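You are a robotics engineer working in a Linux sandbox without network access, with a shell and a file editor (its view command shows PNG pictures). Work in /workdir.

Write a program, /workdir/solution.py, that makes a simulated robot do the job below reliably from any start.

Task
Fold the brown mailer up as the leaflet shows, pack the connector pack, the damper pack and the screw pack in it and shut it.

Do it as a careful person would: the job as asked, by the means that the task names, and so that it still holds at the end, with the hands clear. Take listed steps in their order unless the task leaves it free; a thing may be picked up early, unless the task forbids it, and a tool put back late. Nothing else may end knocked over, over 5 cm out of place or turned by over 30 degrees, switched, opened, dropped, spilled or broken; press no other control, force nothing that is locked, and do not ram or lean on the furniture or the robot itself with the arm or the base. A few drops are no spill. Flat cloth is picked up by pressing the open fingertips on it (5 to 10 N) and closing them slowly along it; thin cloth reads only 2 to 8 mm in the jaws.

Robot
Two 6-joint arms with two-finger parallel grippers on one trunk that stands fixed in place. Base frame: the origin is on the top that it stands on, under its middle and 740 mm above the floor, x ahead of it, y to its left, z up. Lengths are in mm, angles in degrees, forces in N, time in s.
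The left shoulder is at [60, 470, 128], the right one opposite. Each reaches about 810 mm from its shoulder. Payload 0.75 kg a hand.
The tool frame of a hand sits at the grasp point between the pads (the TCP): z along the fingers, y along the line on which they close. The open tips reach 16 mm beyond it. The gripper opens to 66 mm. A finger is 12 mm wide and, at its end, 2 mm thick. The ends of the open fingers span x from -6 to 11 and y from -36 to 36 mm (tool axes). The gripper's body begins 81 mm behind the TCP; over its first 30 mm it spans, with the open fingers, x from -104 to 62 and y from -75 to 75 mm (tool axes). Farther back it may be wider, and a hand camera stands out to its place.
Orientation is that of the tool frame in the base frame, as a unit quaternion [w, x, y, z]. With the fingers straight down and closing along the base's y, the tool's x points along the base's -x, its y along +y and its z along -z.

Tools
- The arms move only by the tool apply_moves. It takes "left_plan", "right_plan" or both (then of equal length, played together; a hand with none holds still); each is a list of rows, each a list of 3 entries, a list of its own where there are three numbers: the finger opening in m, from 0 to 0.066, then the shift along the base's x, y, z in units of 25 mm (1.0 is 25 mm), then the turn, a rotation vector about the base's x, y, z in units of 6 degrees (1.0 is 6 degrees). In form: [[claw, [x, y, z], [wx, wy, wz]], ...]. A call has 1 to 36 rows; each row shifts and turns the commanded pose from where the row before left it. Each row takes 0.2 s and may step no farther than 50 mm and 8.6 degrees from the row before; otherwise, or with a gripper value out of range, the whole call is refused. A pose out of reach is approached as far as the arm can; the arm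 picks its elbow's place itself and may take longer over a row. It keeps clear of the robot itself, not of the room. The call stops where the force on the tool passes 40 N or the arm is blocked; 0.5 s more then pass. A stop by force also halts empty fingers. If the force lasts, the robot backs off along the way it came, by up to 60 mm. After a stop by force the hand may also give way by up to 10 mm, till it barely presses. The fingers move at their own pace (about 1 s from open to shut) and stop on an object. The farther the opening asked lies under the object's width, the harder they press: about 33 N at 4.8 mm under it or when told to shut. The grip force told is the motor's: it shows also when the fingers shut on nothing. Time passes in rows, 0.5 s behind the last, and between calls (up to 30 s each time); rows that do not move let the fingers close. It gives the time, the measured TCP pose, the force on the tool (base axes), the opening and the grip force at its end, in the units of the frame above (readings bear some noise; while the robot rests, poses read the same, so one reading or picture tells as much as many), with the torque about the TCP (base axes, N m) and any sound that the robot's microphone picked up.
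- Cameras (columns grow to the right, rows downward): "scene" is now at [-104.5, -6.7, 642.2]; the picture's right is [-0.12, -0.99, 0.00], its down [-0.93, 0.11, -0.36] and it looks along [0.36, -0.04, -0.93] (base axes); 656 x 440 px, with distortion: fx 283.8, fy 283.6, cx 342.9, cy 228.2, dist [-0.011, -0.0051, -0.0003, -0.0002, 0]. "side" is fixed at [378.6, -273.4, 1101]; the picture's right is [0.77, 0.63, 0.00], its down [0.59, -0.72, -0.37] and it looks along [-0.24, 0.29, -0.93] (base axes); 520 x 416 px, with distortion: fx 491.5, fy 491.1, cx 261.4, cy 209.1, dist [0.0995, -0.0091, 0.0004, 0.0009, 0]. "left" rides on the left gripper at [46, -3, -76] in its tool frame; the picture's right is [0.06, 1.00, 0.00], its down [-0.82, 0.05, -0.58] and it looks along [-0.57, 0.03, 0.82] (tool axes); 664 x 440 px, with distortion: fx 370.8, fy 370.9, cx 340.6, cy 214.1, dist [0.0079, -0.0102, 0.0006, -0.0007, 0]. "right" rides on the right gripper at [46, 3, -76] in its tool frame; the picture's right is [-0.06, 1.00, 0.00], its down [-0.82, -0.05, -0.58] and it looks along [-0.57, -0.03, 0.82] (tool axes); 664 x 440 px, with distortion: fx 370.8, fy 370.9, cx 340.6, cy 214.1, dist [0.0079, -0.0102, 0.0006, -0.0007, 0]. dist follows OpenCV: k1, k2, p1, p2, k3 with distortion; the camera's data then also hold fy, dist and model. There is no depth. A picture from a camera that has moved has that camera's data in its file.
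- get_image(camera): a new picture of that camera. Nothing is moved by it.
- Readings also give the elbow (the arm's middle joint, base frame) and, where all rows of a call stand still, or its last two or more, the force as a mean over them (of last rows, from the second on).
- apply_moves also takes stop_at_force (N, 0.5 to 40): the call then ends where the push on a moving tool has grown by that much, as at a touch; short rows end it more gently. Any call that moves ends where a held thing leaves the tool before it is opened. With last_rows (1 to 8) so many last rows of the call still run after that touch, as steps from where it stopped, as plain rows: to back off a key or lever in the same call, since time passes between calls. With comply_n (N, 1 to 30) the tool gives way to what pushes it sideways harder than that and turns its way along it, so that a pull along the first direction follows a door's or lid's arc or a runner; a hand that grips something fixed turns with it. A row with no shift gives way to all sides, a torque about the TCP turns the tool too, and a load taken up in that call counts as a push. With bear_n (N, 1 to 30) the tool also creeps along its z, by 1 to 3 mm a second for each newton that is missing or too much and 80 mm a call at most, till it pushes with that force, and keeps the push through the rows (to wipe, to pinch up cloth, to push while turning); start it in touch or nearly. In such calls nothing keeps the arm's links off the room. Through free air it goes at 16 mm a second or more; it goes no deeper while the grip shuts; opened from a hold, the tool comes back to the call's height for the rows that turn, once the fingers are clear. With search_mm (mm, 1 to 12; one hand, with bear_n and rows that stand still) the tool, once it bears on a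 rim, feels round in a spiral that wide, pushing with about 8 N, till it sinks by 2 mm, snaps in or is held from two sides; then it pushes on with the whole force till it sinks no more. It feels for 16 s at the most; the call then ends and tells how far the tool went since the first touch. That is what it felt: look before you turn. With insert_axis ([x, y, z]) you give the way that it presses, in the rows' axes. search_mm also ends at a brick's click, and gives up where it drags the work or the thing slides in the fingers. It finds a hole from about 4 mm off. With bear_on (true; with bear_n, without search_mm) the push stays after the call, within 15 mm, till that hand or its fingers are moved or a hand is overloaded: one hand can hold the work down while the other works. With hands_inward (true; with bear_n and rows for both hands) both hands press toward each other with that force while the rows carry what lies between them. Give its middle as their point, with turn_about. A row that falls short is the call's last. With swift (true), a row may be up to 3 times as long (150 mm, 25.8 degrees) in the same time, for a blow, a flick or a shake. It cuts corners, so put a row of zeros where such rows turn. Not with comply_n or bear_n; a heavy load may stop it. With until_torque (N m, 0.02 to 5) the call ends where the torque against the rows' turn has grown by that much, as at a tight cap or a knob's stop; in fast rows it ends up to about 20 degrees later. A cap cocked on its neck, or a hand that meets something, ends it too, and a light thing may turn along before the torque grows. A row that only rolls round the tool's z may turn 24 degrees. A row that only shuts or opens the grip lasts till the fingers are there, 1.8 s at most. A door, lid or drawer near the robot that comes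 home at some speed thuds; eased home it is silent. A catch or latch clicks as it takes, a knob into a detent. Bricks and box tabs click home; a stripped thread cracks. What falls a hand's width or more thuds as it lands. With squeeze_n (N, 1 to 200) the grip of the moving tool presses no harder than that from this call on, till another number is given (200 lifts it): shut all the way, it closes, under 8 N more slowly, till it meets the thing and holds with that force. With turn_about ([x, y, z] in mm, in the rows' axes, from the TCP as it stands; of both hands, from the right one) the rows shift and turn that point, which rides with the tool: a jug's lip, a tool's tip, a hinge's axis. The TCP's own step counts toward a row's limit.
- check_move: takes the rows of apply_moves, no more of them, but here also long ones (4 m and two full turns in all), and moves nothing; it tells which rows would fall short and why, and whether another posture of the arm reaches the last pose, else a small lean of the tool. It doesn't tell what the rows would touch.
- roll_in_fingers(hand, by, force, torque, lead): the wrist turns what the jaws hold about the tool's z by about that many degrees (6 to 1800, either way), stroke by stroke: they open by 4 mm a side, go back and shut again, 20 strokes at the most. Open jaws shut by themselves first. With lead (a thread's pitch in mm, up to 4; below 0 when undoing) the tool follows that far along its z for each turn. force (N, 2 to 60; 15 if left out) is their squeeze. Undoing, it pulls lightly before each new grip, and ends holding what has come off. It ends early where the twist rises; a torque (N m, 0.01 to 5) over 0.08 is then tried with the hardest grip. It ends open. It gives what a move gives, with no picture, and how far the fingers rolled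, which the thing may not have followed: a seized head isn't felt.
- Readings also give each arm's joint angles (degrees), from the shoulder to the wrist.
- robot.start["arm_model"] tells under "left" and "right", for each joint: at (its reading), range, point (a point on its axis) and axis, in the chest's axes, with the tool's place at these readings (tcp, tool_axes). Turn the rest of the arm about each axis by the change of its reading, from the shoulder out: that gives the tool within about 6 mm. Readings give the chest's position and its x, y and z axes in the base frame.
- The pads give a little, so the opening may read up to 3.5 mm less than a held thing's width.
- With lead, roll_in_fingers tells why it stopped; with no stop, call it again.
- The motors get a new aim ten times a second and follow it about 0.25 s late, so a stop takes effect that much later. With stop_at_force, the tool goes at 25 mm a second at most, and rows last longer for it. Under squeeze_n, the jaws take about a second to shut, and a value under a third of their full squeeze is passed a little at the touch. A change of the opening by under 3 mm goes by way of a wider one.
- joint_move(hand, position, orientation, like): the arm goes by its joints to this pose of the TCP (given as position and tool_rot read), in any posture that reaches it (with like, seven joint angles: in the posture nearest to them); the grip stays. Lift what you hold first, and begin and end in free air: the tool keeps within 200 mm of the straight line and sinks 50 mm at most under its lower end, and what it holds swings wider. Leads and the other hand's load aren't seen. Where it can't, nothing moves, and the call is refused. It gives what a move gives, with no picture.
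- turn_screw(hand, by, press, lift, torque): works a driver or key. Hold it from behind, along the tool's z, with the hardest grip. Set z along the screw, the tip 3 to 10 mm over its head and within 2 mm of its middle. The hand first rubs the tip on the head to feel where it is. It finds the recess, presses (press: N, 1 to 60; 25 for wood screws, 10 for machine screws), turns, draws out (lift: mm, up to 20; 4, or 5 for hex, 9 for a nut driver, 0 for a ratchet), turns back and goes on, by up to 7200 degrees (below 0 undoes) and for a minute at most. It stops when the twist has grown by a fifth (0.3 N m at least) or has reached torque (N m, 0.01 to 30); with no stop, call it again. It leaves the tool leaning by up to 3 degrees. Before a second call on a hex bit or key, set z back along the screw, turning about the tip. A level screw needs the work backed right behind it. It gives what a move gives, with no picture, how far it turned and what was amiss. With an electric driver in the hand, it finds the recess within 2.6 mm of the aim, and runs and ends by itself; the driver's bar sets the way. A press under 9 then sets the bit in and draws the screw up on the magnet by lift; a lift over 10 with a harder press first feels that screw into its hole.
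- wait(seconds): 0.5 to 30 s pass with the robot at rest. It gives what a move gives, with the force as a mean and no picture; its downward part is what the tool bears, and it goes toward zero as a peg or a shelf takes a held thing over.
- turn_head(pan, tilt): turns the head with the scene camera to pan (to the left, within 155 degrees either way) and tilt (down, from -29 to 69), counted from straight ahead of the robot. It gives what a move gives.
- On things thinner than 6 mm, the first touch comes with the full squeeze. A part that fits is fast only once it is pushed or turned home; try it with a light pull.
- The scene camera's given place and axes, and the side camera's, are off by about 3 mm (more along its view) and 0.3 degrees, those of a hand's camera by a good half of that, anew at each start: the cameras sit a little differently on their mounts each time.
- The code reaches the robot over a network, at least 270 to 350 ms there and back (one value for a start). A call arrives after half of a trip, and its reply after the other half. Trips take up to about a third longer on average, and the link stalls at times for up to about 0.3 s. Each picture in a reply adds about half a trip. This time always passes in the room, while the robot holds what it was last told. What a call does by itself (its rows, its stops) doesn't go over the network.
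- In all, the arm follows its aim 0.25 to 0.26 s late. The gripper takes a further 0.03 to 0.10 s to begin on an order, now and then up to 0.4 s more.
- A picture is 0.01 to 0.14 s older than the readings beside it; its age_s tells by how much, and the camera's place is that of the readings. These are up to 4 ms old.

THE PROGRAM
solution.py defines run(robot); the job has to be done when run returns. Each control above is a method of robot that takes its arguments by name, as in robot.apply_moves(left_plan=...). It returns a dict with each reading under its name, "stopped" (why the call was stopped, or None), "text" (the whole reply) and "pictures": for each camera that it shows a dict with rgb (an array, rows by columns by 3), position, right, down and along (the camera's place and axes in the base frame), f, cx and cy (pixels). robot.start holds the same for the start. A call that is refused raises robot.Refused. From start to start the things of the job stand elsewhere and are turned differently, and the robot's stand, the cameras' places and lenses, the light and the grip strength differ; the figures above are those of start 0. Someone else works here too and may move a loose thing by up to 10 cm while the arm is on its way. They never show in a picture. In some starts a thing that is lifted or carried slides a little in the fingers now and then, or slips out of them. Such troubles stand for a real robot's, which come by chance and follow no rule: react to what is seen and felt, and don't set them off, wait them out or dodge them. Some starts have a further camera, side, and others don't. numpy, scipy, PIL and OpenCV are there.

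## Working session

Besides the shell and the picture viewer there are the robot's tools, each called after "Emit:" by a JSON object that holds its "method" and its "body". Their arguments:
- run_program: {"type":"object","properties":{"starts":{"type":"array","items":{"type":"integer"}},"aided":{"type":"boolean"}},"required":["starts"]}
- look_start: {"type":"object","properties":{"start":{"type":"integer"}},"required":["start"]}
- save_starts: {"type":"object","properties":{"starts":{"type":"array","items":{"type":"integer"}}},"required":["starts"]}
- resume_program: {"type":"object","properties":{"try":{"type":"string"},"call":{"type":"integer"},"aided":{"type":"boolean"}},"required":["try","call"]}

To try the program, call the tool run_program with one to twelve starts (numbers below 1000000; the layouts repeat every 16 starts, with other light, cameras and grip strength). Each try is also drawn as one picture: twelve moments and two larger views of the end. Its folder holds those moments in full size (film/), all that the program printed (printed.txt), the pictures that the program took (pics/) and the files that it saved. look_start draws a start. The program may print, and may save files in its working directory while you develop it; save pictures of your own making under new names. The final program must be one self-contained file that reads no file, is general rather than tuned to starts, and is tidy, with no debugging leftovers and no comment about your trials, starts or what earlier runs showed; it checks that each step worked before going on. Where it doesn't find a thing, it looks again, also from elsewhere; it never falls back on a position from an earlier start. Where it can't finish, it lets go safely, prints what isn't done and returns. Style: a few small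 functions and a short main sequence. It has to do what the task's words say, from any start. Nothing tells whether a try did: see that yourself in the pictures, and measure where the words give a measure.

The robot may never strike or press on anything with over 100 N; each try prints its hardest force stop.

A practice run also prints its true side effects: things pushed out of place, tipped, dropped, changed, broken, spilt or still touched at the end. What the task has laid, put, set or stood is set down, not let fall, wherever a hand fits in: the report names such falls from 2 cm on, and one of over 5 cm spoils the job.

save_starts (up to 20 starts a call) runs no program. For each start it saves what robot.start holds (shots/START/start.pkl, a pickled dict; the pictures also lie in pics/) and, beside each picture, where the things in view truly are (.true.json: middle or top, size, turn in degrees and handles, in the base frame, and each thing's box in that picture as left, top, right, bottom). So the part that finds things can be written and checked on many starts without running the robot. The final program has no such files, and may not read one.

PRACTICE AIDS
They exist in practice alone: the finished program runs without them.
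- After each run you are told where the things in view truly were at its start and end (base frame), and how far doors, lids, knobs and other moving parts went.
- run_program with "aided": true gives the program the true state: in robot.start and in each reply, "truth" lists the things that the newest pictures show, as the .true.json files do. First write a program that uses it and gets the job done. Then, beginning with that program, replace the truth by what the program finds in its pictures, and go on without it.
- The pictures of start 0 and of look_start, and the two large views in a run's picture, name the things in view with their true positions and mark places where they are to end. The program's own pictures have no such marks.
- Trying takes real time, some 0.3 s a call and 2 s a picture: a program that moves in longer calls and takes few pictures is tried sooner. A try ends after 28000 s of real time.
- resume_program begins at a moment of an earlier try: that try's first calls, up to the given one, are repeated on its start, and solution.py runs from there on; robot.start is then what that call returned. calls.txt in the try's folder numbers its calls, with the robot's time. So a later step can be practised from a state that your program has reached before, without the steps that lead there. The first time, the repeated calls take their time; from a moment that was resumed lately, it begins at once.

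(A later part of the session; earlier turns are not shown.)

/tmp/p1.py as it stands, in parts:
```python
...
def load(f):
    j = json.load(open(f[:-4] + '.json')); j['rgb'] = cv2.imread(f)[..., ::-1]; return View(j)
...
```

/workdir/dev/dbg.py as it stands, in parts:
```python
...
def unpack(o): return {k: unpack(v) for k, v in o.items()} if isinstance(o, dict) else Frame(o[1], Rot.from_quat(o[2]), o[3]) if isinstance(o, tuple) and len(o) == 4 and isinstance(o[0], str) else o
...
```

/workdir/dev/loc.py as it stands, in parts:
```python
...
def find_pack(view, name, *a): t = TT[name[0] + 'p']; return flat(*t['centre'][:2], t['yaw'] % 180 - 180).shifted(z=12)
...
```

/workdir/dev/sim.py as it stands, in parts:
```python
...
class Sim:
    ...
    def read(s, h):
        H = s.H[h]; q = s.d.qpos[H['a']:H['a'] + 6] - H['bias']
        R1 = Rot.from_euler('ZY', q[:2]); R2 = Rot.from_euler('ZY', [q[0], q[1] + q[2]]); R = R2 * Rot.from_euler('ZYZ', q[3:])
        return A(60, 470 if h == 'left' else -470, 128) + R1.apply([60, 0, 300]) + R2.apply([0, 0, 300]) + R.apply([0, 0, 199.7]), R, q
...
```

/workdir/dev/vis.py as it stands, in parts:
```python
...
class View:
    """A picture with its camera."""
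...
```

Emit:
{"method": "run_program", "body": {"starts": [0,1,2,10,14,15], "aided": true}}

```text
start 0: the program ran to its end; ended at 405 s after 199 calls; force stops 0; side effects: none; picture: runs/035_start0/film.png
truly, at the start (base frame, mm): brown mailer middle [172.0, -87.0, 2.0], turned 66.0 degrees; connector pack middle [107.0, 291.0, 28.0], turned 103.0 degrees; brown mailer inside top [169.0, -85.0, 3.0], turned 66.0 degrees; damper pack middle [183.0, 309.0, 23.0], turned 108.0 degrees; screw pack middle [30.0, 272.0, 22.0], turned 98.0 degrees; parts board middle [104.0, 290.0, 6.0], turned 104.0 degrees; brown mailer left front ear middle [204.0, -234.0, 2.0], turned to -0.0 degrees (shut 90.0, open 0.0); brown mailer left inner wall middle [91.0, -268.0, 2.0], turned to 0.0 degrees (shut 90.0, open 0.0); brown mailer left wall top middle [105.0, -237.0, 2.0], turned to 0.0 degrees (shut 90.0, open 0.0); brown mailer front wall middle [255.0, -124.0, 2.0], turned to 0.0 degrees (shut 90.0, open 0.0); brown mailer left outer wall middle [119.0, -205.0, 2.0], turned to -0.0 degrees (shut 90.0, open 0.0)
truly, at the end (base frame, mm): brown mailer middle [120.0, -2.0, 2.0], turned 90.0 degrees; connector pack middle [107.0, 291.0, 28.0], turned 103.0 degrees; brown mailer inside top [116.0, -2.0, 3.0], turned 90.0 degrees; damper pack middle [183.0, 309.0, 23.0], turned 108.0 degrees; screw pack middle [30.0, 272.0, 22.0], turned 98.0 degrees; parts board middle [104.0, 290.0, 6.0], turned 104.0 degrees; brown mailer right lid wing middle [43.0, 108.0, 121.0], turned to 0.2 degrees (shut 90.0, open 0.0); brown mailer right wall top middle [120.0, 93.0, 65.0], turned to 81.1 degrees (shut 90.0, open 0.0); brown mailer right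 outer wall middle [120.0, 96.0, 33.0], turned to 89.6 degrees (shut 90.0, open 0.0); brown mailer right inner wall middle [120.0, 89.0, 35.0], turned to 98.1 degrees (shut 90.0, open 0.0); brown mailer right back ear middle [86.0, 93.0, 33.0], turned to 89.5 degrees (shut 90.0, open 0.0); brown mailer right front ear middle [154.0, 93.0, 33.0], turned to 89.5 degrees (shut 90.0, open 0.0); brown mailer left front ear middle [155.0, -97.0, 33.0], turned to 89.5 degrees (shut 90.0, open 0.0); brown mailer left wall top middle [121.0, -97.0, 65.0], turned to 81.5 degrees (shut 90.0, open 0.0); brown mailer lid middle [44.0, -2.0, 120.0], turned to -11.6 degrees (shut 90.0, open 0.0); brown mailer tuck flap middle [48.0, -2.0, 197.0], turned to 55.2 degrees (shut 90.0, open 0.0)
truly, parts that move: brown mailer left front ear turns from 90 (shut) to 0 (open) degrees: -0 at the start, -0.7 to 162.5 on the way, 89.5 at the end; brown mailer left inner wall turns from 90 (shut) to 0 (open) degrees: 0 at the start, 0 to 108.2 on the way, 97.7 at the end; brown mailer left wall top turns from 90 (shut) to 0 (open) degrees: 0 at the start, 0 to 99.2 on the way, 81.5 at the end; brown mailer front wall turns from 90 (shut) to 0 (open) degrees: 0 at the start, 0 to 99.8 on the way, 87.6 at the end; brown mailer left outer wall turns from 90 (shut) to 0 (open) degrees: -0 at the start, -0 to 90.4 on the way, 89.6 at the end; brown mailer right inner wall turns from 90 (shut) to 0 (open) degrees: 0 at the start, 0 to 109.6 on the way, 98.1 at the end; brown mailer right wall top turns from 90 (shut) to 0 (open) degrees: 0 at the start, 0 to 99.3 on the way, 81.1 at the end; brown mailer right outer wall turns from 90 (shut) to 0 (open) degrees: -0 at the start, -0.4 to 90.4 on the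 way, 89.6 at the end

start 1: the program ran to its end; ended at 68 s after 36 calls; force stops 0; side effects: spares box front is still touched; picture: runs/035_start1/film.png
truly, at the start (base frame, mm): brown mailer middle [180.0, -43.0, 2.0], turned 66.0 degrees; connector pack middle [141.0, 334.0, 28.0], turned 86.0 degrees; brown mailer inside top [177.0, -41.0, 3.0], turned 66.0 degrees; damper pack middle [220.0, 330.0, 23.0], turned 91.0 degrees; screw pack middle [62.0, 338.0, 22.0], turned 81.0 degrees; parts board middle [138.0, 334.0, 6.0], turned 87.0 degrees; brown mailer right inner wall middle [262.0, 139.0, 2.0], turned to 0.0 degrees (shut 90.0, open 0.0); brown mailer right wall top middle [248.0, 107.0, 2.0], turned to 0.0 degrees (shut 90.0, open 0.0); brown mailer left front ear middle [212.0, -190.0, 2.0], turned to -0.0 degrees (shut 90.0, open 0.0); brown mailer right outer wall middle [233.0, 76.0, 2.0], turned to -0.0 degrees (shut 90.0, open 0.0); brown mailer right back ear middle [149.0, 104.0, 2.0], turned to 0.0 degrees (shut 90.0, open 0.0); brown mailer right lid wing middle [61.0, 132.0, 2.0], turned to 0.0 degrees (shut 90.0, open 0.0); brown mailer left inner wall middle [98.0, -225.0, 2.0], turned to 0.0 degrees (shut 90.0, open 0.0); brown mailer right front ear middle [311.0, 31.0, 2.0], turned to -0.0 degrees (shut 90.0, open 0.0); brown mailer left wall top middle [113.0, -193.0, 2.0], turned to 0.0 degrees (shut 90.0, open 0.0)
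truly, at the end (base frame, mm): brown mailer middle [305.0, -128.0, 5.0], turned 62.0 degrees; connector pack middle [141.0, 334.0, 28.0], turned 86.0 degrees; brown mailer inside top [301.0, -126.0, 7.0], turned 62.0 degrees; damper pack middle [220.0, 330.0, 23.0], turned 91.0 degrees; screw pack middle [62.0, 338.0, 22.0], turned 81.0 degrees; brown mailer left front ear middle [324.0, -276.0, 20.0], turned to 0.1 degrees (shut 90.0, open 0.0); brown mailer front wall middle [382.0, -169.0, 21.0], turned to 18.6 degrees (shut 90.0, open 0.0); brown mailer left outer wall middle [244.0, -242.0, 5.0], turned to 0.1 degrees (shut 90.0, open 0.0); brown mailer left wall top middle [227.0, -273.0, 5.0], turned to 0.0 degrees (shut 90.0, open 0.0); brown mailer left inner wall middle [211.0, -303.0, 6.0], turned to 0.0 degrees (shut 90.0, open 0.0); brown mailer left back ear middle [169.0, -193.0, 2.0], turned to 0.1 degrees (shut 90.0, open 0.0); brown mailer right front ear middle [438.0, -62.0, 20.0], turned to 0.0 degrees (shut 90.0, open 0.0); brown mailer back wall middle [225.0, -85.0, 2.0], turned to 3.5 degrees (shut 90.0, open 0.0); brown mailer right outer wall middle [366.0, -13.0, 5.0], turned to -0.0 degrees (shut 90.0, open 0.0); parts board middle [138.0, 334.0, 6.0], turned 87.0 degrees; brown mailer right wall top middle [382.0, 18.0, 5.0], turned to 0.0 degrees (shut 90.0, open 0.0)
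truly, parts that move: brown mailer right inner wall turns from 90 (shut) to 0 (open) degrees: 0 at the start, 0 to 0 on the way, 0 at the end; brown mailer right wall top turns from 90 (shut) to 0 (open) degrees: 0 at the start, 0 to 0 on the way, 0 at the end; brown mailer left front ear turns from 90 (shut) to 0 (open) degrees: -0 at the start, -0 to 0.1 on the way, 0.1 at the end; brown mailer right outer wall turns from 90 (shut) to 0 (open) degrees: -0 at the start, -0 to -0 on the way, -0 at the end; brown mailer right back ear turns from 90 (shut) to 0 (open) degrees: 0 at the start, 0 to 0.2 on the way, 0.2 at the end; brown mailer right lid wing turns from 90 (shut) to 0 (open) degrees: 0 at the start, 0 to 0.1 on the way, 0.1 at the end; brown mailer left inner wall turns from 90 (shut) to 0 (open) degrees: 0 at the start, 0 to 0 on the way, 0 at the end; brown mailer right front ear turns from 90 (shut) to 0 (open) degrees: -0 at the start, -0 to -0 on the way, 0 at the end

start 2: the program ran to its end; ended at 63 s after 36 calls; force stops 0; side effects: spares box front is still touched; picture: runs/035_start2/film.png
truly, at the start (base frame, mm): brown mailer middle [168.0, -78.0, 2.0], turned 118.0 degrees; connector pack middle [116.0, 256.0, 28.0], turned 106.0 degrees; brown mailer inside top [164.0, -80.0, 3.0], turned 118.0 degrees; damper pack middle [191.0, 279.0, 23.0], turned 111.0 degrees; screw pack middle [40.0, 232.0, 22.0], turned 101.0 degrees; brown mailer left inner wall middle [262.0, -254.0, 2.0], turned to 0.0 degrees (shut 90.0, open 0.0); brown mailer left wall top middle [245.0, -224.0, 2.0], turned to 0.0 degrees (shut 90.0, open 0.0); brown mailer left outer wall middle [229.0, -193.0, 2.0], turned to -0.0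 degrees (shut 90.0, open 0.0); brown mailer left front ear middle [304.0, -143.0, 2.0], turned to -0.0 degrees (shut 90.0, open 0.0); brown mailer left back ear middle [146.0, -227.0, 2.0], turned to 0.0 degrees (shut 90.0, open 0.0); parts board middle [113.0, 255.0, 6.0], turned 107.0 degrees; brown mailer left lid wing middle [61.0, -260.0, 2.0], turned to 0.0 degrees (shut 90.0, open 0.0)
truly, at the end (base frame, mm): brown mailer middle [278.0, -179.0, 6.0], turned 107.0 degrees; connector pack middle [116.0, 256.0, 28.0], turned 106.0 degrees; brown mailer inside top [274.0, -180.0, 7.0], turned 107.0 degrees; damper pack middle [191.0, 279.0, 23.0], turned 111.0 degrees; screw pack middle [40.0, 232.0, 22.0], turned 101.0 degrees; brown mailer left front ear middle [397.0, -269.0, 22.0], turned to 0.0 degrees (shut 90.0, open 0.0); brown mailer front wall middle [362.0, -153.0, 22.0], turned to 18.6 degrees (shut 90.0, open 0.0); brown mailer left outer wall middle [317.0, -303.0, 6.0], turned to 0.0 degrees (shut 90.0, open 0.0); brown mailer left wall top middle [327.0, -336.0, 6.0], turned to -0.0 degrees (shut 90.0, open 0.0); brown mailer left inner wall middle [337.0, -369.0, 6.0], turned to -0.0 degrees (shut 90.0, open 0.0); brown mailer left back ear middle [229.0, -321.0, 2.0], turned to 0.3 degrees (shut 90.0, open 0.0); brown mailer right front ear middle [325.0, -37.0, 22.0], turned to 0.0 degrees (shut 90.0, open 0.0); brown mailer back wall middle [192.0, -206.0, 2.0], turned to 3.8 degrees (shut 90.0, open 0.0); brown mailer right outer wall middle [240.0, -55.0, 6.0], turned to -0.1 degrees (shut 90.0, open 0.0); parts board middle [113.0, 255.0, 6.0], turned 107.0 degrees; brown mailer right wall top middle [229.0, -21.0, 6.0], turned to 0.0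 degrees (shut 90.0, open 0.0)
truly, parts that move: brown mailer left inner wall turns from 90 (shut) to 0 (open) degrees: 0 at the start, 0 to 0 on the way, -0 at the end; brown mailer left wall top turns from 90 (shut) to 0 (open) degrees: 0 at the start, 0 to 0 on the way, -0 at the end; brown mailer left outer wall turns from 90 (shut) to 0 (open) degrees: -0 at the start, -0 to -0 on the way, 0 at the end; brown mailer left front ear turns from 90 (shut) to 0 (open) degrees: -0 at the start, -0 to -0 on the way, 0 at the end; brown mailer left back ear turns from 90 (shut) to 0 (open) degrees: 0 at the start, 0 to 0.3 on the way, 0.3 at the end; brown mailer left lid wing turns from 90 (shut) to 0 (open) degrees: 0 at the start, 0 to 0.1 on the way, 0.1 at the end; brown mailer right front ear turns from 90 (shut) to 0 (open) degrees: -0 at the start, -0 to -0 on the way, 0 at the end; brown mailer front wall turns from 90 (shut) to 0 (open) degrees: 0 at the start, 0 to 18.6 on the way, 18.6 at the end

start 10: the program ran to its end; ended at 60 s after 34 calls; force stops 0; side effects: spares box front is still touched; picture: runs/035_start10/film.png
truly, at the start (base frame, mm): brown mailer middle [165.0, -93.0, 2.0], turned 55.0 degrees; connector pack middle [158.0, 262.0, 28.0], turned 86.0 degrees; brown mailer inside top [162.0, -91.0, 3.0], turned 55.0 degrees; damper pack middle [236.0, 257.0, 23.0], turned 91.0 degrees; screw pack middle [79.0, 267.0, 22.0], turned 81.0 degrees; parts board middle [155.0, 262.0, 6.0], turned 87.0 degrees; brown mailer left front ear middle [169.0, -244.0, 2.0], turned to -0.0 degrees (shut 90.0, open 0.0); brown mailer front wall middle [239.0, -145.0, 2.0], turned to 0.0 degrees (shut 90.0, open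 0.0); brown mailer right inner wall middle [279.0, 70.0, 2.0], turned to 0.0 degrees (shut 90.0, open 0.0)
truly, at the end (base frame, mm): brown mailer middle [304.0, -124.0, 5.0], turned 56.0 degrees; connector pack middle [158.0, 262.0, 28.0], turned 86.0 degrees; brown mailer inside top [300.0, -121.0, 7.0], turned 56.0 degrees; damper pack middle [236.0, 257.0, 23.0], turned 91.0 degrees; screw pack middle [79.0, 267.0, 22.0], turned 81.0 degrees; brown mailer left front ear middle [309.0, -273.0, 20.0], turned to 0.0 degrees (shut 90.0, open 0.0); brown mailer front wall middle [377.0, -173.0, 20.0], turned to 17.7 degrees (shut 90.0, open 0.0); brown mailer left outer wall middle [231.0, -232.0, 5.0], turned to 0.1 degrees (shut 90.0, open 0.0); brown mailer left wall top middle [212.0, -260.0, 6.0], turned to 0.0 degrees (shut 90.0, open 0.0); brown mailer left inner wall middle [193.0, -289.0, 6.0], turned to 0.0 degrees (shut 90.0, open 0.0); brown mailer left back ear middle [162.0, -175.0, 2.0], turned to 0.2 degrees (shut 90.0, open 0.0); brown mailer right front ear middle [443.0, -71.0, 20.0], turned to 0.0 degrees (shut 90.0, open 0.0); brown mailer back wall middle [228.0, -73.0, 2.0], turned to 3.5 degrees (shut 90.0, open 0.0); parts board middle [155.0, 262.0, 6.0], turned 87.0 degrees; brown mailer right outer wall middle [376.0, -16.0, 5.0], turned to -0.0 degrees (shut 90.0, open 0.0); brown mailer right wall top middle [395.0, 13.0, 5.0], turned to 0.0 degrees (shut 90.0, open 0.0)
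truly, parts that move: brown mailer left front ear turns from 90 (shut) to 0 (open) degrees: -0 at the start, -0 to -0 on the way, 0 at the end; brown mailer front wall turns from 90 (shut) to 0 (open) degrees: 0 at the start, 0 to 17.7 on the way, 17.7 at the end; brown mailer right inner wall turns from 90 (shut) to 0 (open) degrees: 0 at the start, 0 to 0 on the way, 0 at the end; brown mailer right front ear turns from 90 (shut) to 0 (open) degrees: -0 at the start, -0 to -0 on the way, 0 at the end; brown mailer left outer wall turns from 90 (shut) to 0 (open) degrees: -0 at the start, -0 to 0.1 on the way, 0.1 at the end; brown mailer right wall top turns from 90 (shut) to 0 (open) degrees: 0 at the start, 0 to 0 on the way, 0 at the end; brown mailer left wall top turns from 90 (shut) to 0 (open) degrees: 0 at the start, 0 to 0 on the way, 0 at the end; brown mailer right back ear turns from 90 (shut) to 0 (open) degrees: 0 at the start, 0 to 0.2 on the way, 0.2 at the end

start 14: the program ran to its end; ended at 65 s after 38 calls; force stops 0; side effects: spares box front is still touched; picture: runs/035_start14/film.png
truly, at the start (base frame, mm): brown mailer middle [169.0, -53.0, 2.0], turned 109.0 degrees; connector pack middle [124.0, 289.0, 28.0], turned 119.0 degrees; brown mailer inside top [165.0, -54.0, 3.0], turned 109.0 degrees; damper pack middle [192.0, 328.0, 23.0], turned 124.0 degrees; screw pack middle [55.0, 249.0, 22.0], turned 114.0 degrees; brown mailer front wall middle [254.0, -23.0, 2.0], turned to 0.0 degrees (shut 90.0, open 0.0); brown mailer right front ear middle [212.0, 91.0, 2.0], turned to -0.0 degrees (shut 90.0, open 0.0); brown mailer left front ear middle [293.0, -138.0, 2.0], turned to -0.0 degrees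 (shut 90.0, open 0.0); brown mailer right outer wall middle [125.0, 69.0, 2.0], turned to -0.0 degrees (shut 90.0, open 0.0); brown mailer right wall top middle [114.0, 102.0, 2.0], turned to 0.0 degrees (shut 90.0, open 0.0); brown mailer left outer wall middle [212.0, -176.0, 2.0], turned to -0.0 degrees (shut 90.0, open 0.0); brown mailer right inner wall middle [102.0, 135.0, 2.0], turned to 0.0 degrees (shut 90.0, open 0.0); brown mailer back wall middle [83.0, -83.0, 2.0], turned to -0.0 degrees (shut 90.0, open 0.0); brown mailer left wall top middle [223.0, -209.0, 2.0], turned to 0.0 degrees (shut 90.0, open 0.0); brown mailer right back ear middle [44.0, 31.0, 2.0], turned to 0.0 degrees (shut 90.0, open 0.0); brown mailer left inner wall middle [235.0, -241.0, 2.0], turned to 0.0 degrees (shut 90.0, open 0.0)
truly, at the end (base frame, mm): brown mailer middle [279.0, -168.0, 5.0], turned 100.0 degrees; connector pack middle [124.0, 289.0, 28.0], turned 119.0 degrees; brown mailer inside top [275.0, -169.0, 6.0], turned 100.0 degrees; damper pack middle [192.0, 328.0, 23.0], turned 124.0 degrees; screw pack middle [55.0, 249.0, 22.0], turned 114.0 degrees; brown mailer left front ear middle [385.0, -273.0, 21.0], turned to 0.0 degrees (shut 90.0, open 0.0); brown mailer front wall middle [366.0, -153.0, 21.0], turned to 19.7 degrees (shut 90.0, open 0.0); brown mailer left outer wall middle [301.0, -296.0, 5.0], turned to 0.1 degrees (shut 90.0, open 0.0); brown mailer left wall top middle [307.0, -330.0, 5.0], turned to -0.0 degrees (shut 90.0, open 0.0); brown mailer left inner wall middle [313.0, -364.0, 5.0], turned to -0.0 degrees (shut 90.0, open 0.0); brown mailer left back ear middle [212.0, -302.0, 2.0], turned to 0.3 degrees (shut 90.0, open 0.0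); brown mailer right front ear middle [345.0, -34.0, 21.0], turned to 0.0 degrees (shut 90.0, open 0.0); brown mailer back wall middle [190.0, -183.0, 2.0], turned to 3.4 degrees (shut 90.0, open 0.0); brown mailer right outer wall middle [258.0, -40.0, 5.0], turned to 0.0 degrees (shut 90.0, open 0.0); parts board middle [121.0, 287.0, 6.0], turned 120.0 degrees; brown mailer right wall top middle [252.0, -5.0, 5.0], turned to -0.0 degrees (shut 90.0, open 0.0)
truly, parts that move: brown mailer front wall turns from 90 (shut) to 0 (open) degrees: 0 at the start, 0 to 19.7 on the way, 19.7 at the end; brown mailer right front ear turns from 90 (shut) to 0 (open) degrees: -0 at the start, -0 to -0 on the way, 0 at the end; brown mailer left front ear turns from 90 (shut) to 0 (open) degrees: -0 at the start, -0 to -0 on the way, 0 at the end; brown mailer right outer wall turns from 90 (shut) to 0 (open) degrees: -0 at the start, -0 to 0.1 on the way, 0 at the end; brown mailer right wall top turns from 90 (shut) to 0 (open) degrees: 0 at the start, 0 to 0 on the way, -0 at the end; brown mailer left outer wall turns from 90 (shut) to 0 (open) degrees: -0 at the start, -0 to 0.2 on the way, 0.1 at the end; brown mailer right inner wall turns from 90 (shut) to 0 (open) degrees: 0 at the start, 0 to 0 on the way, 0 at the end; brown mailer back wall turns from 90 (shut) to 0 (open) degrees: -0 at the start, -0 to 3.4 on the way, 3.4 at the end

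start 15: the program ran to its end; ended at 415 s after 213 calls; force stops 0; side effects: none; picture: runs/035_start15/film.png
truly, at the start (base frame, mm): brown mailer middle [198.0, -43.0, 2.0], turned 118.0 degrees; connector pack middle [207.0, 286.0, 28.0], turned 98.0 degrees; brown mailer inside top [195.0, -45.0, 3.0], turned 118.0 degrees; damper pack middle [285.0, 298.0, 23.0], turned 103.0 degrees; screw pack middle [129.0, 273.0, 22.0], turned 93.0 degrees; brown mailer left inner wall middle [291.0, -220.0, 2.0], turned to 0.0 degrees (shut 90.0, open 0.0); brown mailer left wall top middle [275.0, -189.0, 2.0], turned to 0.0 degrees (shut 90.0, open 0.0); parts board middle [204.0, 285.0, 6.0], turned 99.0 degrees; brown mailer left outer wall middle [259.0, -158.0, 2.0], turned to -0.0 degrees (shut 90.0, open 0.0); brown mailer left back ear middle [176.0, -192.0, 2.0], turned to 0.0 degrees (shut 90.0, open 0.0); brown mailer left front ear middle [334.0, -109.0, 2.0], turned to -0.0 degrees (shut 90.0, open 0.0); brown mailer left lid wing middle [90.0, -225.0, 2.0], turned to 0.0 degrees (shut 90.0, open 0.0)
truly, at the end (base frame, mm): brown mailer middle [117.0, -2.0, 2.0], turned 90.0 degrees; connector pack middle [207.0, 286.0, 28.0], turned 98.0 degrees; brown mailer inside top [113.0, -2.0, 3.0], turned 90.0 degrees; damper pack middle [285.0, 298.0, 23.0], turned 103.0 degrees; screw pack middle [129.0, 273.0, 22.0], turned 93.0 degrees; parts board middle [204.0, 285.0, 6.0], turned 99.0 degrees; brown mailer right front ear middle [150.0, 93.0, 33.0], turned to 89.5 degrees (shut 90.0, open 0.0); brown mailer right wall top middle [116.0, 93.0, 64.0], turned to 92.5 degrees (shut 90.0, open 0.0); brown mailer right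 outer wall middle [116.0, 96.0, 33.0], turned to 89.5 degrees (shut 90.0, open 0.0); brown mailer right inner wall middle [116.0, 89.0, 33.0], turned to 86.8 degrees (shut 90.0, open 0.0); brown mailer right lid wing middle [39.0, 108.0, 121.0], turned to 0.4 degrees (shut 90.0, open 0.0); brown mailer right back ear middle [81.0, 93.0, 34.0], turned to 89.5 degrees (shut 90.0, open 0.0); brown mailer left wall top middle [117.0, -141.0, 53.0], turned to 52.0 degrees (shut 90.0, open 0.0); brown mailer left inner wall middle [117.0, -114.0, 72.0], turned to 47.0 degrees (shut 90.0, open 0.0); brown mailer front wall middle [177.0, -2.0, 33.0], turned to 87.8 degrees (shut 90.0, open 0.0); brown mailer left front ear middle [151.0, -97.0, 33.0], turned to 89.3 degrees (shut 90.0, open 0.0)
truly, parts that move: brown mailer left inner wall turns from 90 (shut) to 0 (open) degrees: 0 at the start, 0 to 88.2 on the way, 47 at the end; brown mailer left wall top turns from 90 (shut) to 0 (open) degrees: 0 at the start, 0 to 95.4 on the way, 52 at the end; brown mailer left outer wall turns from 90 (shut) to 0 (open) degrees: -0 at the start, -0.1 to 90.1 on the way, 49.5 at the end; brown mailer left back ear turns from 90 (shut) to 0 (open) degrees: 0 at the start, 0 to 145.9 on the way, 82.3 at the end; brown mailer left front ear turns from 90 (shut) to 0 (open) degrees: -0 at the start, -0.9 to 172 on the way, 89.3 at the end; brown mailer left lid wing turns from 90 (shut) to 0 (open) degrees: 0 at the start, -1.6 to 1.1 on the way, -1.1 at the end; brown mailer right front ear turns from 90 (shut) to 0 (open) degrees: -0 at the start, -0.8 to 164.7 on the way, 89.5 at the end; brown mailer right inner wall turns from 90 (shut) to 0 (open) degrees: 0 at the start, 0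 to 99.6 on the way, 86.8 at the end
```

```bash
cd /workdir/runs; for s in 1 2; do tail -5 035_start$s/log.txt | head -3 | cut -c1-200; done; for s in 0 15; do echo "## $s"; grep -A4 '^== 2 ' 035_start$s/log.txt | tail -3; sed -n '/^== 7/,/^== 8/p;/^== 10/,/^== 12/p;/^== 14/,$p' 035_start$s/log.txt | cut -c1-150 | grep -v '^==' | head -50; done; ls 035_start1/film 035_start1/pics | tr '\n' ' '
```

```text
63 r(119 -76 8) e(1 0 -2) r0 F(-2 -1 2) g66 | 
66 r(88 -78 18) e(-3 1 -2) r1 F(-2 0 -1) g6 | bw=3 fw=18 box=305,-128,5/-28/3
68 r(88 -78 18) e(-3 1 -2) r1 F(-1 1 -1) g6 | box=305,-128,5/-28/4
58 r(116 -72 12) e(1 1 2) r0 F(-3 1 1) g66 | 
61 r(84 -72 19) e(-1 1 -2) r1 F(-3 0 1) g6 | bw=4 fw=19 box=278,-179,6/17/4
63 r(84 -72 19) e(-1 1 -1) r1 F(-2 0 1) g6 | 
## 0
60 r(119 -77 12) e(1 -1 1) r0 F(-1 -1 1) g66 | 
63 r(91 -77 19) e(-2 0 -1) r1 F(-1 1 -1) g6 | bw=3 fw=20 box=296,-130,5/-24/3
64 r(88 -78 21) e(-1 0 0) r2 F(-1 -1 0) g2 | bw=1 fw=30 box=299,-131,3/-24/1
198 l(10 80 55) e(1 0 6) r1 F(-2 1 2) g56 | Liw=13 Low=90 Lwt=68
200 l(8 79 22) e(-1 -4 5) r1 F(-3 1 1) g41 | Liw=46 Lwt=99
202 l(7 84 13) e(-2 -3 2) r1 F(2 -2 3) g32 | Liw=59
203 l(7 90 14) e(-2 -6 6) r1 F(2 -5 5) g14 | Liw=103 Lwt=71
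206 l(9 92 12) e(-1 -3 5) r1 F(2 -4 1) g8 | Liw=110 box=84,-74,2/-43/0
208 l(5 94 78) e(0 2 -3) r0 F(3 -2 -1) g0 | Liw=102 Lwt=78
   !! heard: click, click
210 l(5 93 66) e(0 1 4) r0 F(-1 -1 4) g0 | Liw=99 Lwt=80
211 l(4 92 66) e(-1 0 10) r1 F(-3 2 15) g0 | 
212 l(4 92 66) e(0 0 13) r1 F(-4 3 17) g0 | 
213 l(4 92 66) e(0 0 15) r1 F(-5 4 19) g0 | 
216 l(-71 392 171) e(-1 1 1) r0 F(3 1 1) g0 | 
273 l(58 58 34) e(0 1 -1) r0 F(0 -1 -2) g2 | box=237,-21,2/25/0
275 l(56 58 36) e(0 3 1) r0 F(0 3 0) g2 | box=279,-54,3/25/0
276 l(58 57 34) e(1 1 5) r0 F(0 1 5) g2 | box=280,-56,2/26/0
277 l(58 57 34) e(1 -1 8) r1 F(0 3 10) g2 | box=281,-57,2/26/0
  see 14 [282.1 -60.3  25.5] err [ 1.1 -3.3 -0.5] bw 88(88) lid -15(-12) q 0.90
281 r(22 -208 -27) e(0 1 -2) r1 F(2 -1 -3) g0 | 
285 r(12 -96 106) e(1 -2 0) r1 F(1 -1 -1) g0 | Rbe=89 Rfe=89 Riw=6 Row=88 Rwt=7 box=281,-58,2/25/0
289 r(14 -85 54) e(3 -1 4) r0 F(-2 0 2) g56 | Riw=12 Row=90 Rwt=70
291 r(12 -83 19) e(1 3 3) r0 F(-3 -1 2) g40 | Riw=48 Rwt=99
293 r(11 -87 14) e(1 2 2) r0 F(0 0 3) g35 | Riw=58
294 r(11 -91 13) e(0 8 5) r1 F(-1 2 10) g19 | Riw=90 Rwt=79
301 r(12 -96 11) e(1 3 4) r0 F(1 2 4) g9 | Riw=108 Rwt=72
303 r(7 -98 79) e(2 -3 -2) r0 F(3 1 1) g0 | Riw=103 Rwt=76
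   !! heard: click, click
305 r(6 -97 65) e(1 -1 3) r0 F(0 -1 9) g0 | Riw=98 Rwt=82
306 r(5 -97 65) e(1 -1 9) r0 F(-5 -3 18) g0 | box=281,-58,2/26/0
308 r(-70 -191 171) e(1 -1 1) r0 F(2 0 2) g0 | 
  see 16 [118.3  -3.6  -0.3] err [-1.7 -1.6 -0.3] lid -16(-12) q 0.80
345 l(179 262 172) e(-1 0 2) r0 F(1 -1 -2) g0 | 
  pack 1 connector scene true 107,291,28/103/0 fit 1.3 floor 12 err -1 -6 -0
348 l(-8 265 172) e(0 2 0) r0 F(-1 2 0) g66 | 
350 l(-8 265 123) e(0 2 1) r0 F(0 -1 1) g66 | 
  pack 2 connector left true 107,291,28/103/0 None
353 l(179 263 170) e(-1 1 0) r1 F(0 -1 -2) g0 | 
  pack 3 connector scene true 107,291,28/103/0 fit 1.5 floor 1 err 3 -1 -0
356 l(-4 269 162) e(1 1 1) r0 F(-1 2 -1) g66 | 
358 l(-4 269 111) e(1 1 0) r0 F(0 0 2) g66 | 
  pack 4 connector left true 107,291,28/103/0 None
361 l(179 264 172) e(-1 2 2) r0 F(0 1 -2) g0 | 
  pack 5 connector scene true 107,291,28/103/0 fit 1.4 floor 12 err -1 -6 -0
364 l(-8 264 172) e(1 1 0) r0 F(-1 2 -1) g66 | 
366 l(-8 264 123) e(1 1 1) r0 F(0 0 1) g66 | 
  pack 6 connector left true 107,291,28/103/0 None
368 l(180 264 172) e(0 2 2) r0 F(1 -1 -1) g0 | 
  pack 7 connector scene true 107,291,28/103/0 fit 1.4 floor 12 err -1 -6 -0
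372 l(-7 264 172) e(1 2 0) r0 F(0 1 -1) g66 | 
373 l(-7 265 123) e(1 2 1) r0 F(0 0 2) g66 | 
  pack 8 connector left true 107,291,28/103/0 None
## 15
64 r(120 -75 11) e(0 0 1) r0 F(-7 0 1) g66 | 
66 r(87 -75 22) e(-1 0 2) r1 F(-7 -1 1) g6 | bw=5 fw=18 box=329,-175,7/15/5
68 r(85 -76 22) e(-1 0 2) r1 F(-4 0 3) g2 | bw=3 fw=27 box=331,-174,5/15/3
200 l(10 86 55) e(2 0 5) r1 F(-2 0 2) g55 | Liw=12 Low=88 Lwt=72
203 l(9 83 21) e(1 -3 5) r1 F(-3 1 3) g41 | Liw=48 Low=90 Lwt=99 box=83,-75,2/-44/0
204 l(8 88 12) e(-1 -3 0) r1 F(2 -3 0) g34 | Liw=60 box=82,-75,2/-44/0
   !! stopped in row 2 (left hand): the held thing left the tool; the commanded pose is now the measured one
206 l(10 97 12) e(-1 -3 4) r1 F(0 0 0) g14 | Liw=99 Lwt=80 bw=89 fw=88 box=82,-75,2/-43/0
   !! stopped in row 1 (left hand): the held thing left the tool; the commanded pose is now the measured one
207 l(11 96 12) e(0 -3 4) r1 F(1 -1 0) g14 | box=82,-74,2/-43/0
   !! heard: click, click
208 l(12 96 13) e(1 -2 5) r1 F(-1 1 -2) g14 | box=83,-74,2/-43/0
211 l(12 96 13) e(1 -3 6) r1 F(-3 1 -1) g8 | 
214 l(9 95 86) e(3 0 5) r1 F(4 -3 0) g0 | 
215 l(8 94 73) e(3 -1 11) r1 F(0 0 1) g0 | 
216 l(8 94 67) e(3 -2 11) r1 F(0 0 4) g0 | 
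217 l(8 93 66) e(3 -3 16) r2 F(-3 2 13) g0 | Liw=95 Lwt=84 box=83,-75,2/-43/0
218 l(8 93 65) e(3 -3 21) r2 F(-4 3 17) g0 | Liw=87 Lwt=93
219 l(8 93 65) e(3 -3 23) r2 F(-6 5 19) g0 | 
222 l(-65 392 180) e(4 -1 10) r1 F(3 1 0) g0 | 
282 l(62 51 48) e(-1 -3 5) r1 F(0 -1 -3) g2 | box=236,-22,5/26/2
283 l(60 53 52) e(-2 -1 9) r1 F(-1 3 0) g2 | fw=85 box=329,-56,8/25/3
284 l(62 53 49) e(-1 -3 11) r1 F(0 0 1) g2 | box=329,-58,5/25/3
285 l(62 52 44) e(0 -4 13) r1 F(1 0 3) g2 | box=329,-58,3/25/1
286 l(63 53 42) e(0 -4 15) r2 F(0 2 9) g2 | fw=87 box=329,-59,2/25/0
  see 14 [333.7 -59.9  24.8] err [ 4.7 -0.9 -0.2] bw 88(88) lid -9(-8) q 0.89
290 r(34 -207 -21) e(6 1 4) r3 F(2 -1 -3) g0 | 
294 r(22 -95 113) e(9 -1 7) r3 F(3 -1 -1) g0 | Riw=6 Row=88 Rwt=7
298 r(23 -82 62) e(10 3 13) r3 F(-2 0 3) g55 | Rbe=90 Riw=13 Row=90 Rwt=59
300 r(23 -83 29) e(9 3 12) r3 F(-3 -1 2) g38 | Riw=46 Rwt=95
302 r(23 -87 23) e(9 3 11) r3 F(1 2 3) g32 | Riw=57
303 r(23 -92 22) e(9 7 15) r3 F(0 2 9) g19 | Riw=84 Rwt=83
305 r(23 -93 22) e(9 6 15) r3 F(1 0 8) g17 | Riw=88 Rwt=80
307 r(15 -96 87) e(8 -1 6) r3 F(5 1 0) g0 | Rbe=83 Riw=47 Row=50 Rwt=52 box=330,-60,2/26/0
309 r(15 -95 73) e(9 -1 11) r3 F(1 0 2) g0 | Riw=53 Row=47 Rwt=59
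310 r(15 -95 68) e(8 -1 12) r3 F(0 0 4) g0 | Riw=56 Rwt=62
311 r(15 -91 67) e(9 3 17) r3 F(-1 1 12) g0 | Rbe=89 Row=50
312 r(15 -89 66) e(9 6 22) r4 F(-5 1 19) g0 | Rbe=94 Riw=59 Row=52 Rwt=59
314 r(-107 -166 179) e(7 0 9) r3 F(3 0 1) g0 | bw=85
  see 16 [117.5 -25.6  -0.1] err [  0.5 -23.6  -0.1] lid -15(-7) q 0.43
355 l(181 259 178) e(-2 -3 8) r1 F(0 0 -1) g0 | 
  pack 1 connector scene true 207,286,28/98/0 fit 1.6 floor 1 err 10 1 -0
358 l(104 261 170) e(1 -3 9) r1 F(-2 2 -1) g66 | 
360 l(104 262 121) e(1 -2 10) r1 F(0 0 2) g66 | 
  pack 2 connector left true 207,286,28/98/0 None
363 l(184 258 179) e(1 -4 9) r1 F(1 -1 1) g0 | 
  pack 3 connector scene true 207,286,28/98/0 fit 1.6 floor 1 err 10 1 -0
366 l(105 262 170) e(2 -3 9) r1 F(-1 2 -1) g66 | 
367 l(105 262 121) e(2 -2 10) r1 F(0 -1 1) g66 | 
  pack 4 connector left true 207,286,28/98/0 None
370 l(185 259 178) e(2 -3 8) r1 F(3 0 1) g0 | 
  pack 5 connector scene true 207,286,28/98/0 fit 1.6 floor 1 err 10 1 -0
374 l(105 263 170) e(1 -1 9) r1 F(-1 2 -1) g66 | 
035_start1/film: 00_0s.png 01_5s.png 02_15s.png 03_22s.png 04_35s.png 05_41s.png 06_48s.png 07_53s.png 08_59s.png 09_59s.png 10_66s.png 11_68s.png  035_start1/pics: 000_left.json 000_left.png 000_right.json 000_right.png 000_scene.json 000_scene.png 000_side.json 000_side.png 003_scene.json 003_scene.png 006_left.json 006_left.png 007_right.json 007_right.png 009_left.json 009_left.png 010_right.json 010_right.png 013_left.json 013_left.png 014_right.json 014_right.png 017_left.json 017_left.png 018_right.json 018_right.png 020_left.json 020_left.png 021_right.json 021_right.png 032_scene.json 032_scene.png 040_scene.json 040_scene.png 041_scene.json 041_scene.png 
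```

```bash
cd /workdir/runs; sed -n '/^== 8/,/^== 10/p' 035_start15/log.txt | cut -c1-130 | head -14; grep see 035_start0/log.txt | tail -5;  grep see 035_start15/log.txt | tail -11; cat > /workdir/dev/pk.py <<'EOF'
"""pk.py files: pack finder on logged views"""
import sys, os, json, glob, time; files = [os.path.abspath(f) for f in sys.argv[1:]]; os.chdir('/workdir/dev')
exec(''.join(open(n + '.py').read() for n in ('lib', 'dbg', 'vis')))
def note_pack(v, n, f, *a): global F; F = f
ims = []
for f in files:
    d = pickle.load(open(f, 'rb')); v = View(d['picture']); v.camera = unpack(d['camera']); t = d['true']; scene = v.camera.at[2] > 500
    b = find_pack(v, d['name'], *((140, 200, 300) if scene else (*t['centre'][:2], 90)))
    print(f.split('runs/')[1][:-4], d['name'][0], 'z%.0f' % v.camera.at[2], b and '%d fit %.1f (%.0f %.0f %.0f)' % (b.at[2], min(F)[0], *(b.at[:2] - t['centre'][:2]), (b.yaw - t['yaw'] + 90) % 180 - 90))
    if not b or os.environ.get('ALL'): ims.append(cv2.resize(np.uint8(v.picture['rgb'])[..., ::-1], (400, 265), interpolation=cv2.INTER_AREA))
if ims: ims = ims[:9]; ims += [0 * ims[0]] * (-len(ims) % 3); cv2.imwrite('/workdir/m0.png', np.vstack([np.hstack(ims[i:i + 3]) for i in range(0, len(ims), 3)]))
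EOF
python3 ../dev/pk.py 035_start0/pk0[24].pkl 035_start15/pk02.pkl
```

```text
== 8 hand_over call 105 Lbe=90 Lfe=90 Liw=86 Low=90 Lwt=94 bw=89 fw=88 lid=-7 box=83,-75,2/-43/0
223 r(60 -55 38) e(5 6 6) r3 F(2 0 -4) g2 | fw=86 box=84,-76,6/-43/2
226 r(62 -57 42) e(6 2 10) r3 F(-2 -3 -1) g2 | box=240,-26,11/11/2
227 r(61 -58 37) e(8 2 11) r3 F(0 0 0) g2 | box=243,-24,6/11/3
228 r(63 -58 30) e(8 3 11) r3 F(1 1 3) g2 | box=241,-24,2/11/0
229 r(63 -57 30) e(8 3 16) r4 F(-1 -3 11) g2 | box=242,-23,2/10/0
233 r(17 -240 179) e(7 3 9) r3 F(2 1 2) g0 | box=244,-23,2/11/0
== 9 earsright call 111 Lbe=90 Lfe=90 Liw=86 Low=90 Lwt=93 bw=89 fw=86 lid=-7 box=244,-23,2/11/0
  see 11 [248.2 -21.3  10.6] err [ 4.2  1.7 -0.4] fw 91(86) bw 92(89) lid -16(-7) q 0.97
236 l(63 80 93) e(0 -1 11) r1 F(0 -1 1) g40 | 
239 l(62 53 43) e(0 -5 11) r1 F(-2 2 1) g2 | fw=88 box=246,-21,2/10/0
241 l(62 53 43) e(0 -5 11) r1 F(-1 3 0) g2 | box=247,-21,2/11/0
242 l(63 51 48) e(0 -2 4) r1 F(0 -1 -3) g2 | box=246,-18,6/11/1
244 l(60 53 53) e(-2 -3 9) r1 F(-1 4 0) g2 | fw=85 box=237,-69,9/25/4
  see 12 [244.7 -71.5  24.8] err [ 0.7 -2.5 -0.2] bw 88(88) lid -13(-12) q 0.92
  see 13 [238.  -25.4  24.7] err [ 1.  -2.4 -0.3] bw 89(88) lid -16(-12) q 0.93
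  see 14 [282.1 -60.3  25.5] err [ 1.1 -3.3 -0.5] bw 88(88) lid -15(-12) q 0.90
  see 15 [267.7  -9.4  25.1] err [ 0.7 -3.4  0.1] lid -17(-12) q 0.90
  see 16 [118.3  -3.6  -0.3] err [-1.7 -1.6 -0.3] lid -16(-12) q 0.80
  see 6 [ 349.2 -152.9  -93.5] err [ 4.2 -1.9 -0.5] fw 68(67) bw 61(62) lid -10(-9) q 0.90
  see 7 [241.2 -69.7 -25.3] err [ 2.2  0.3 -0.3] bw 62(59) lid -13(-9) q 0.95
  see 8 [ 239.5 -116.   -25.2] err [ 2.5  1.  -0.2] bw 59(58) lid -11(-9) q 0.95
  see 9 [332.6 -59.5 -24.3] err [ 2.6  0.5 -0.3] bw 62(46) lid -10(-9) q 0.67
  see 10 [ 85.2 -72.5 -43.2] err [2.2 4.5 0.8] bw 96(86) lid -21(-7) Low 36(42) q 0.91
  see 11 [248.2 -21.3  10.6] err [ 4.2  1.7 -0.4] fw 91(86) bw 92(89) lid -16(-7) q 0.97
  see 12 [241.1 -70.9  24.6] err [ 5.1  0.1 -0.4] bw 90(89) lid -10(-8) q 0.95
  see 13 [240.7 -25.1  25.2] err [ 4.7 -0.1 -0.8] bw 90(89) lid -12(-8) q 0.95
  see 14 [333.7 -59.9  24.8] err [ 4.7 -0.9 -0.2] bw 88(88) lid -9(-8) q 0.89
  see 15 [271.1 -11.7  25.5] err [ 5.1 -1.7 -0.5] lid -17(-8) q 0.66
  see 16 [117.5 -25.6  -0.1] err [  0.5 -23.6  -0.1] lid -15(-7) q 0.43
035_start0/pk02 c z218 None
035_start0/pk04 c z207 None
035_start15/pk02 c z221 None
```

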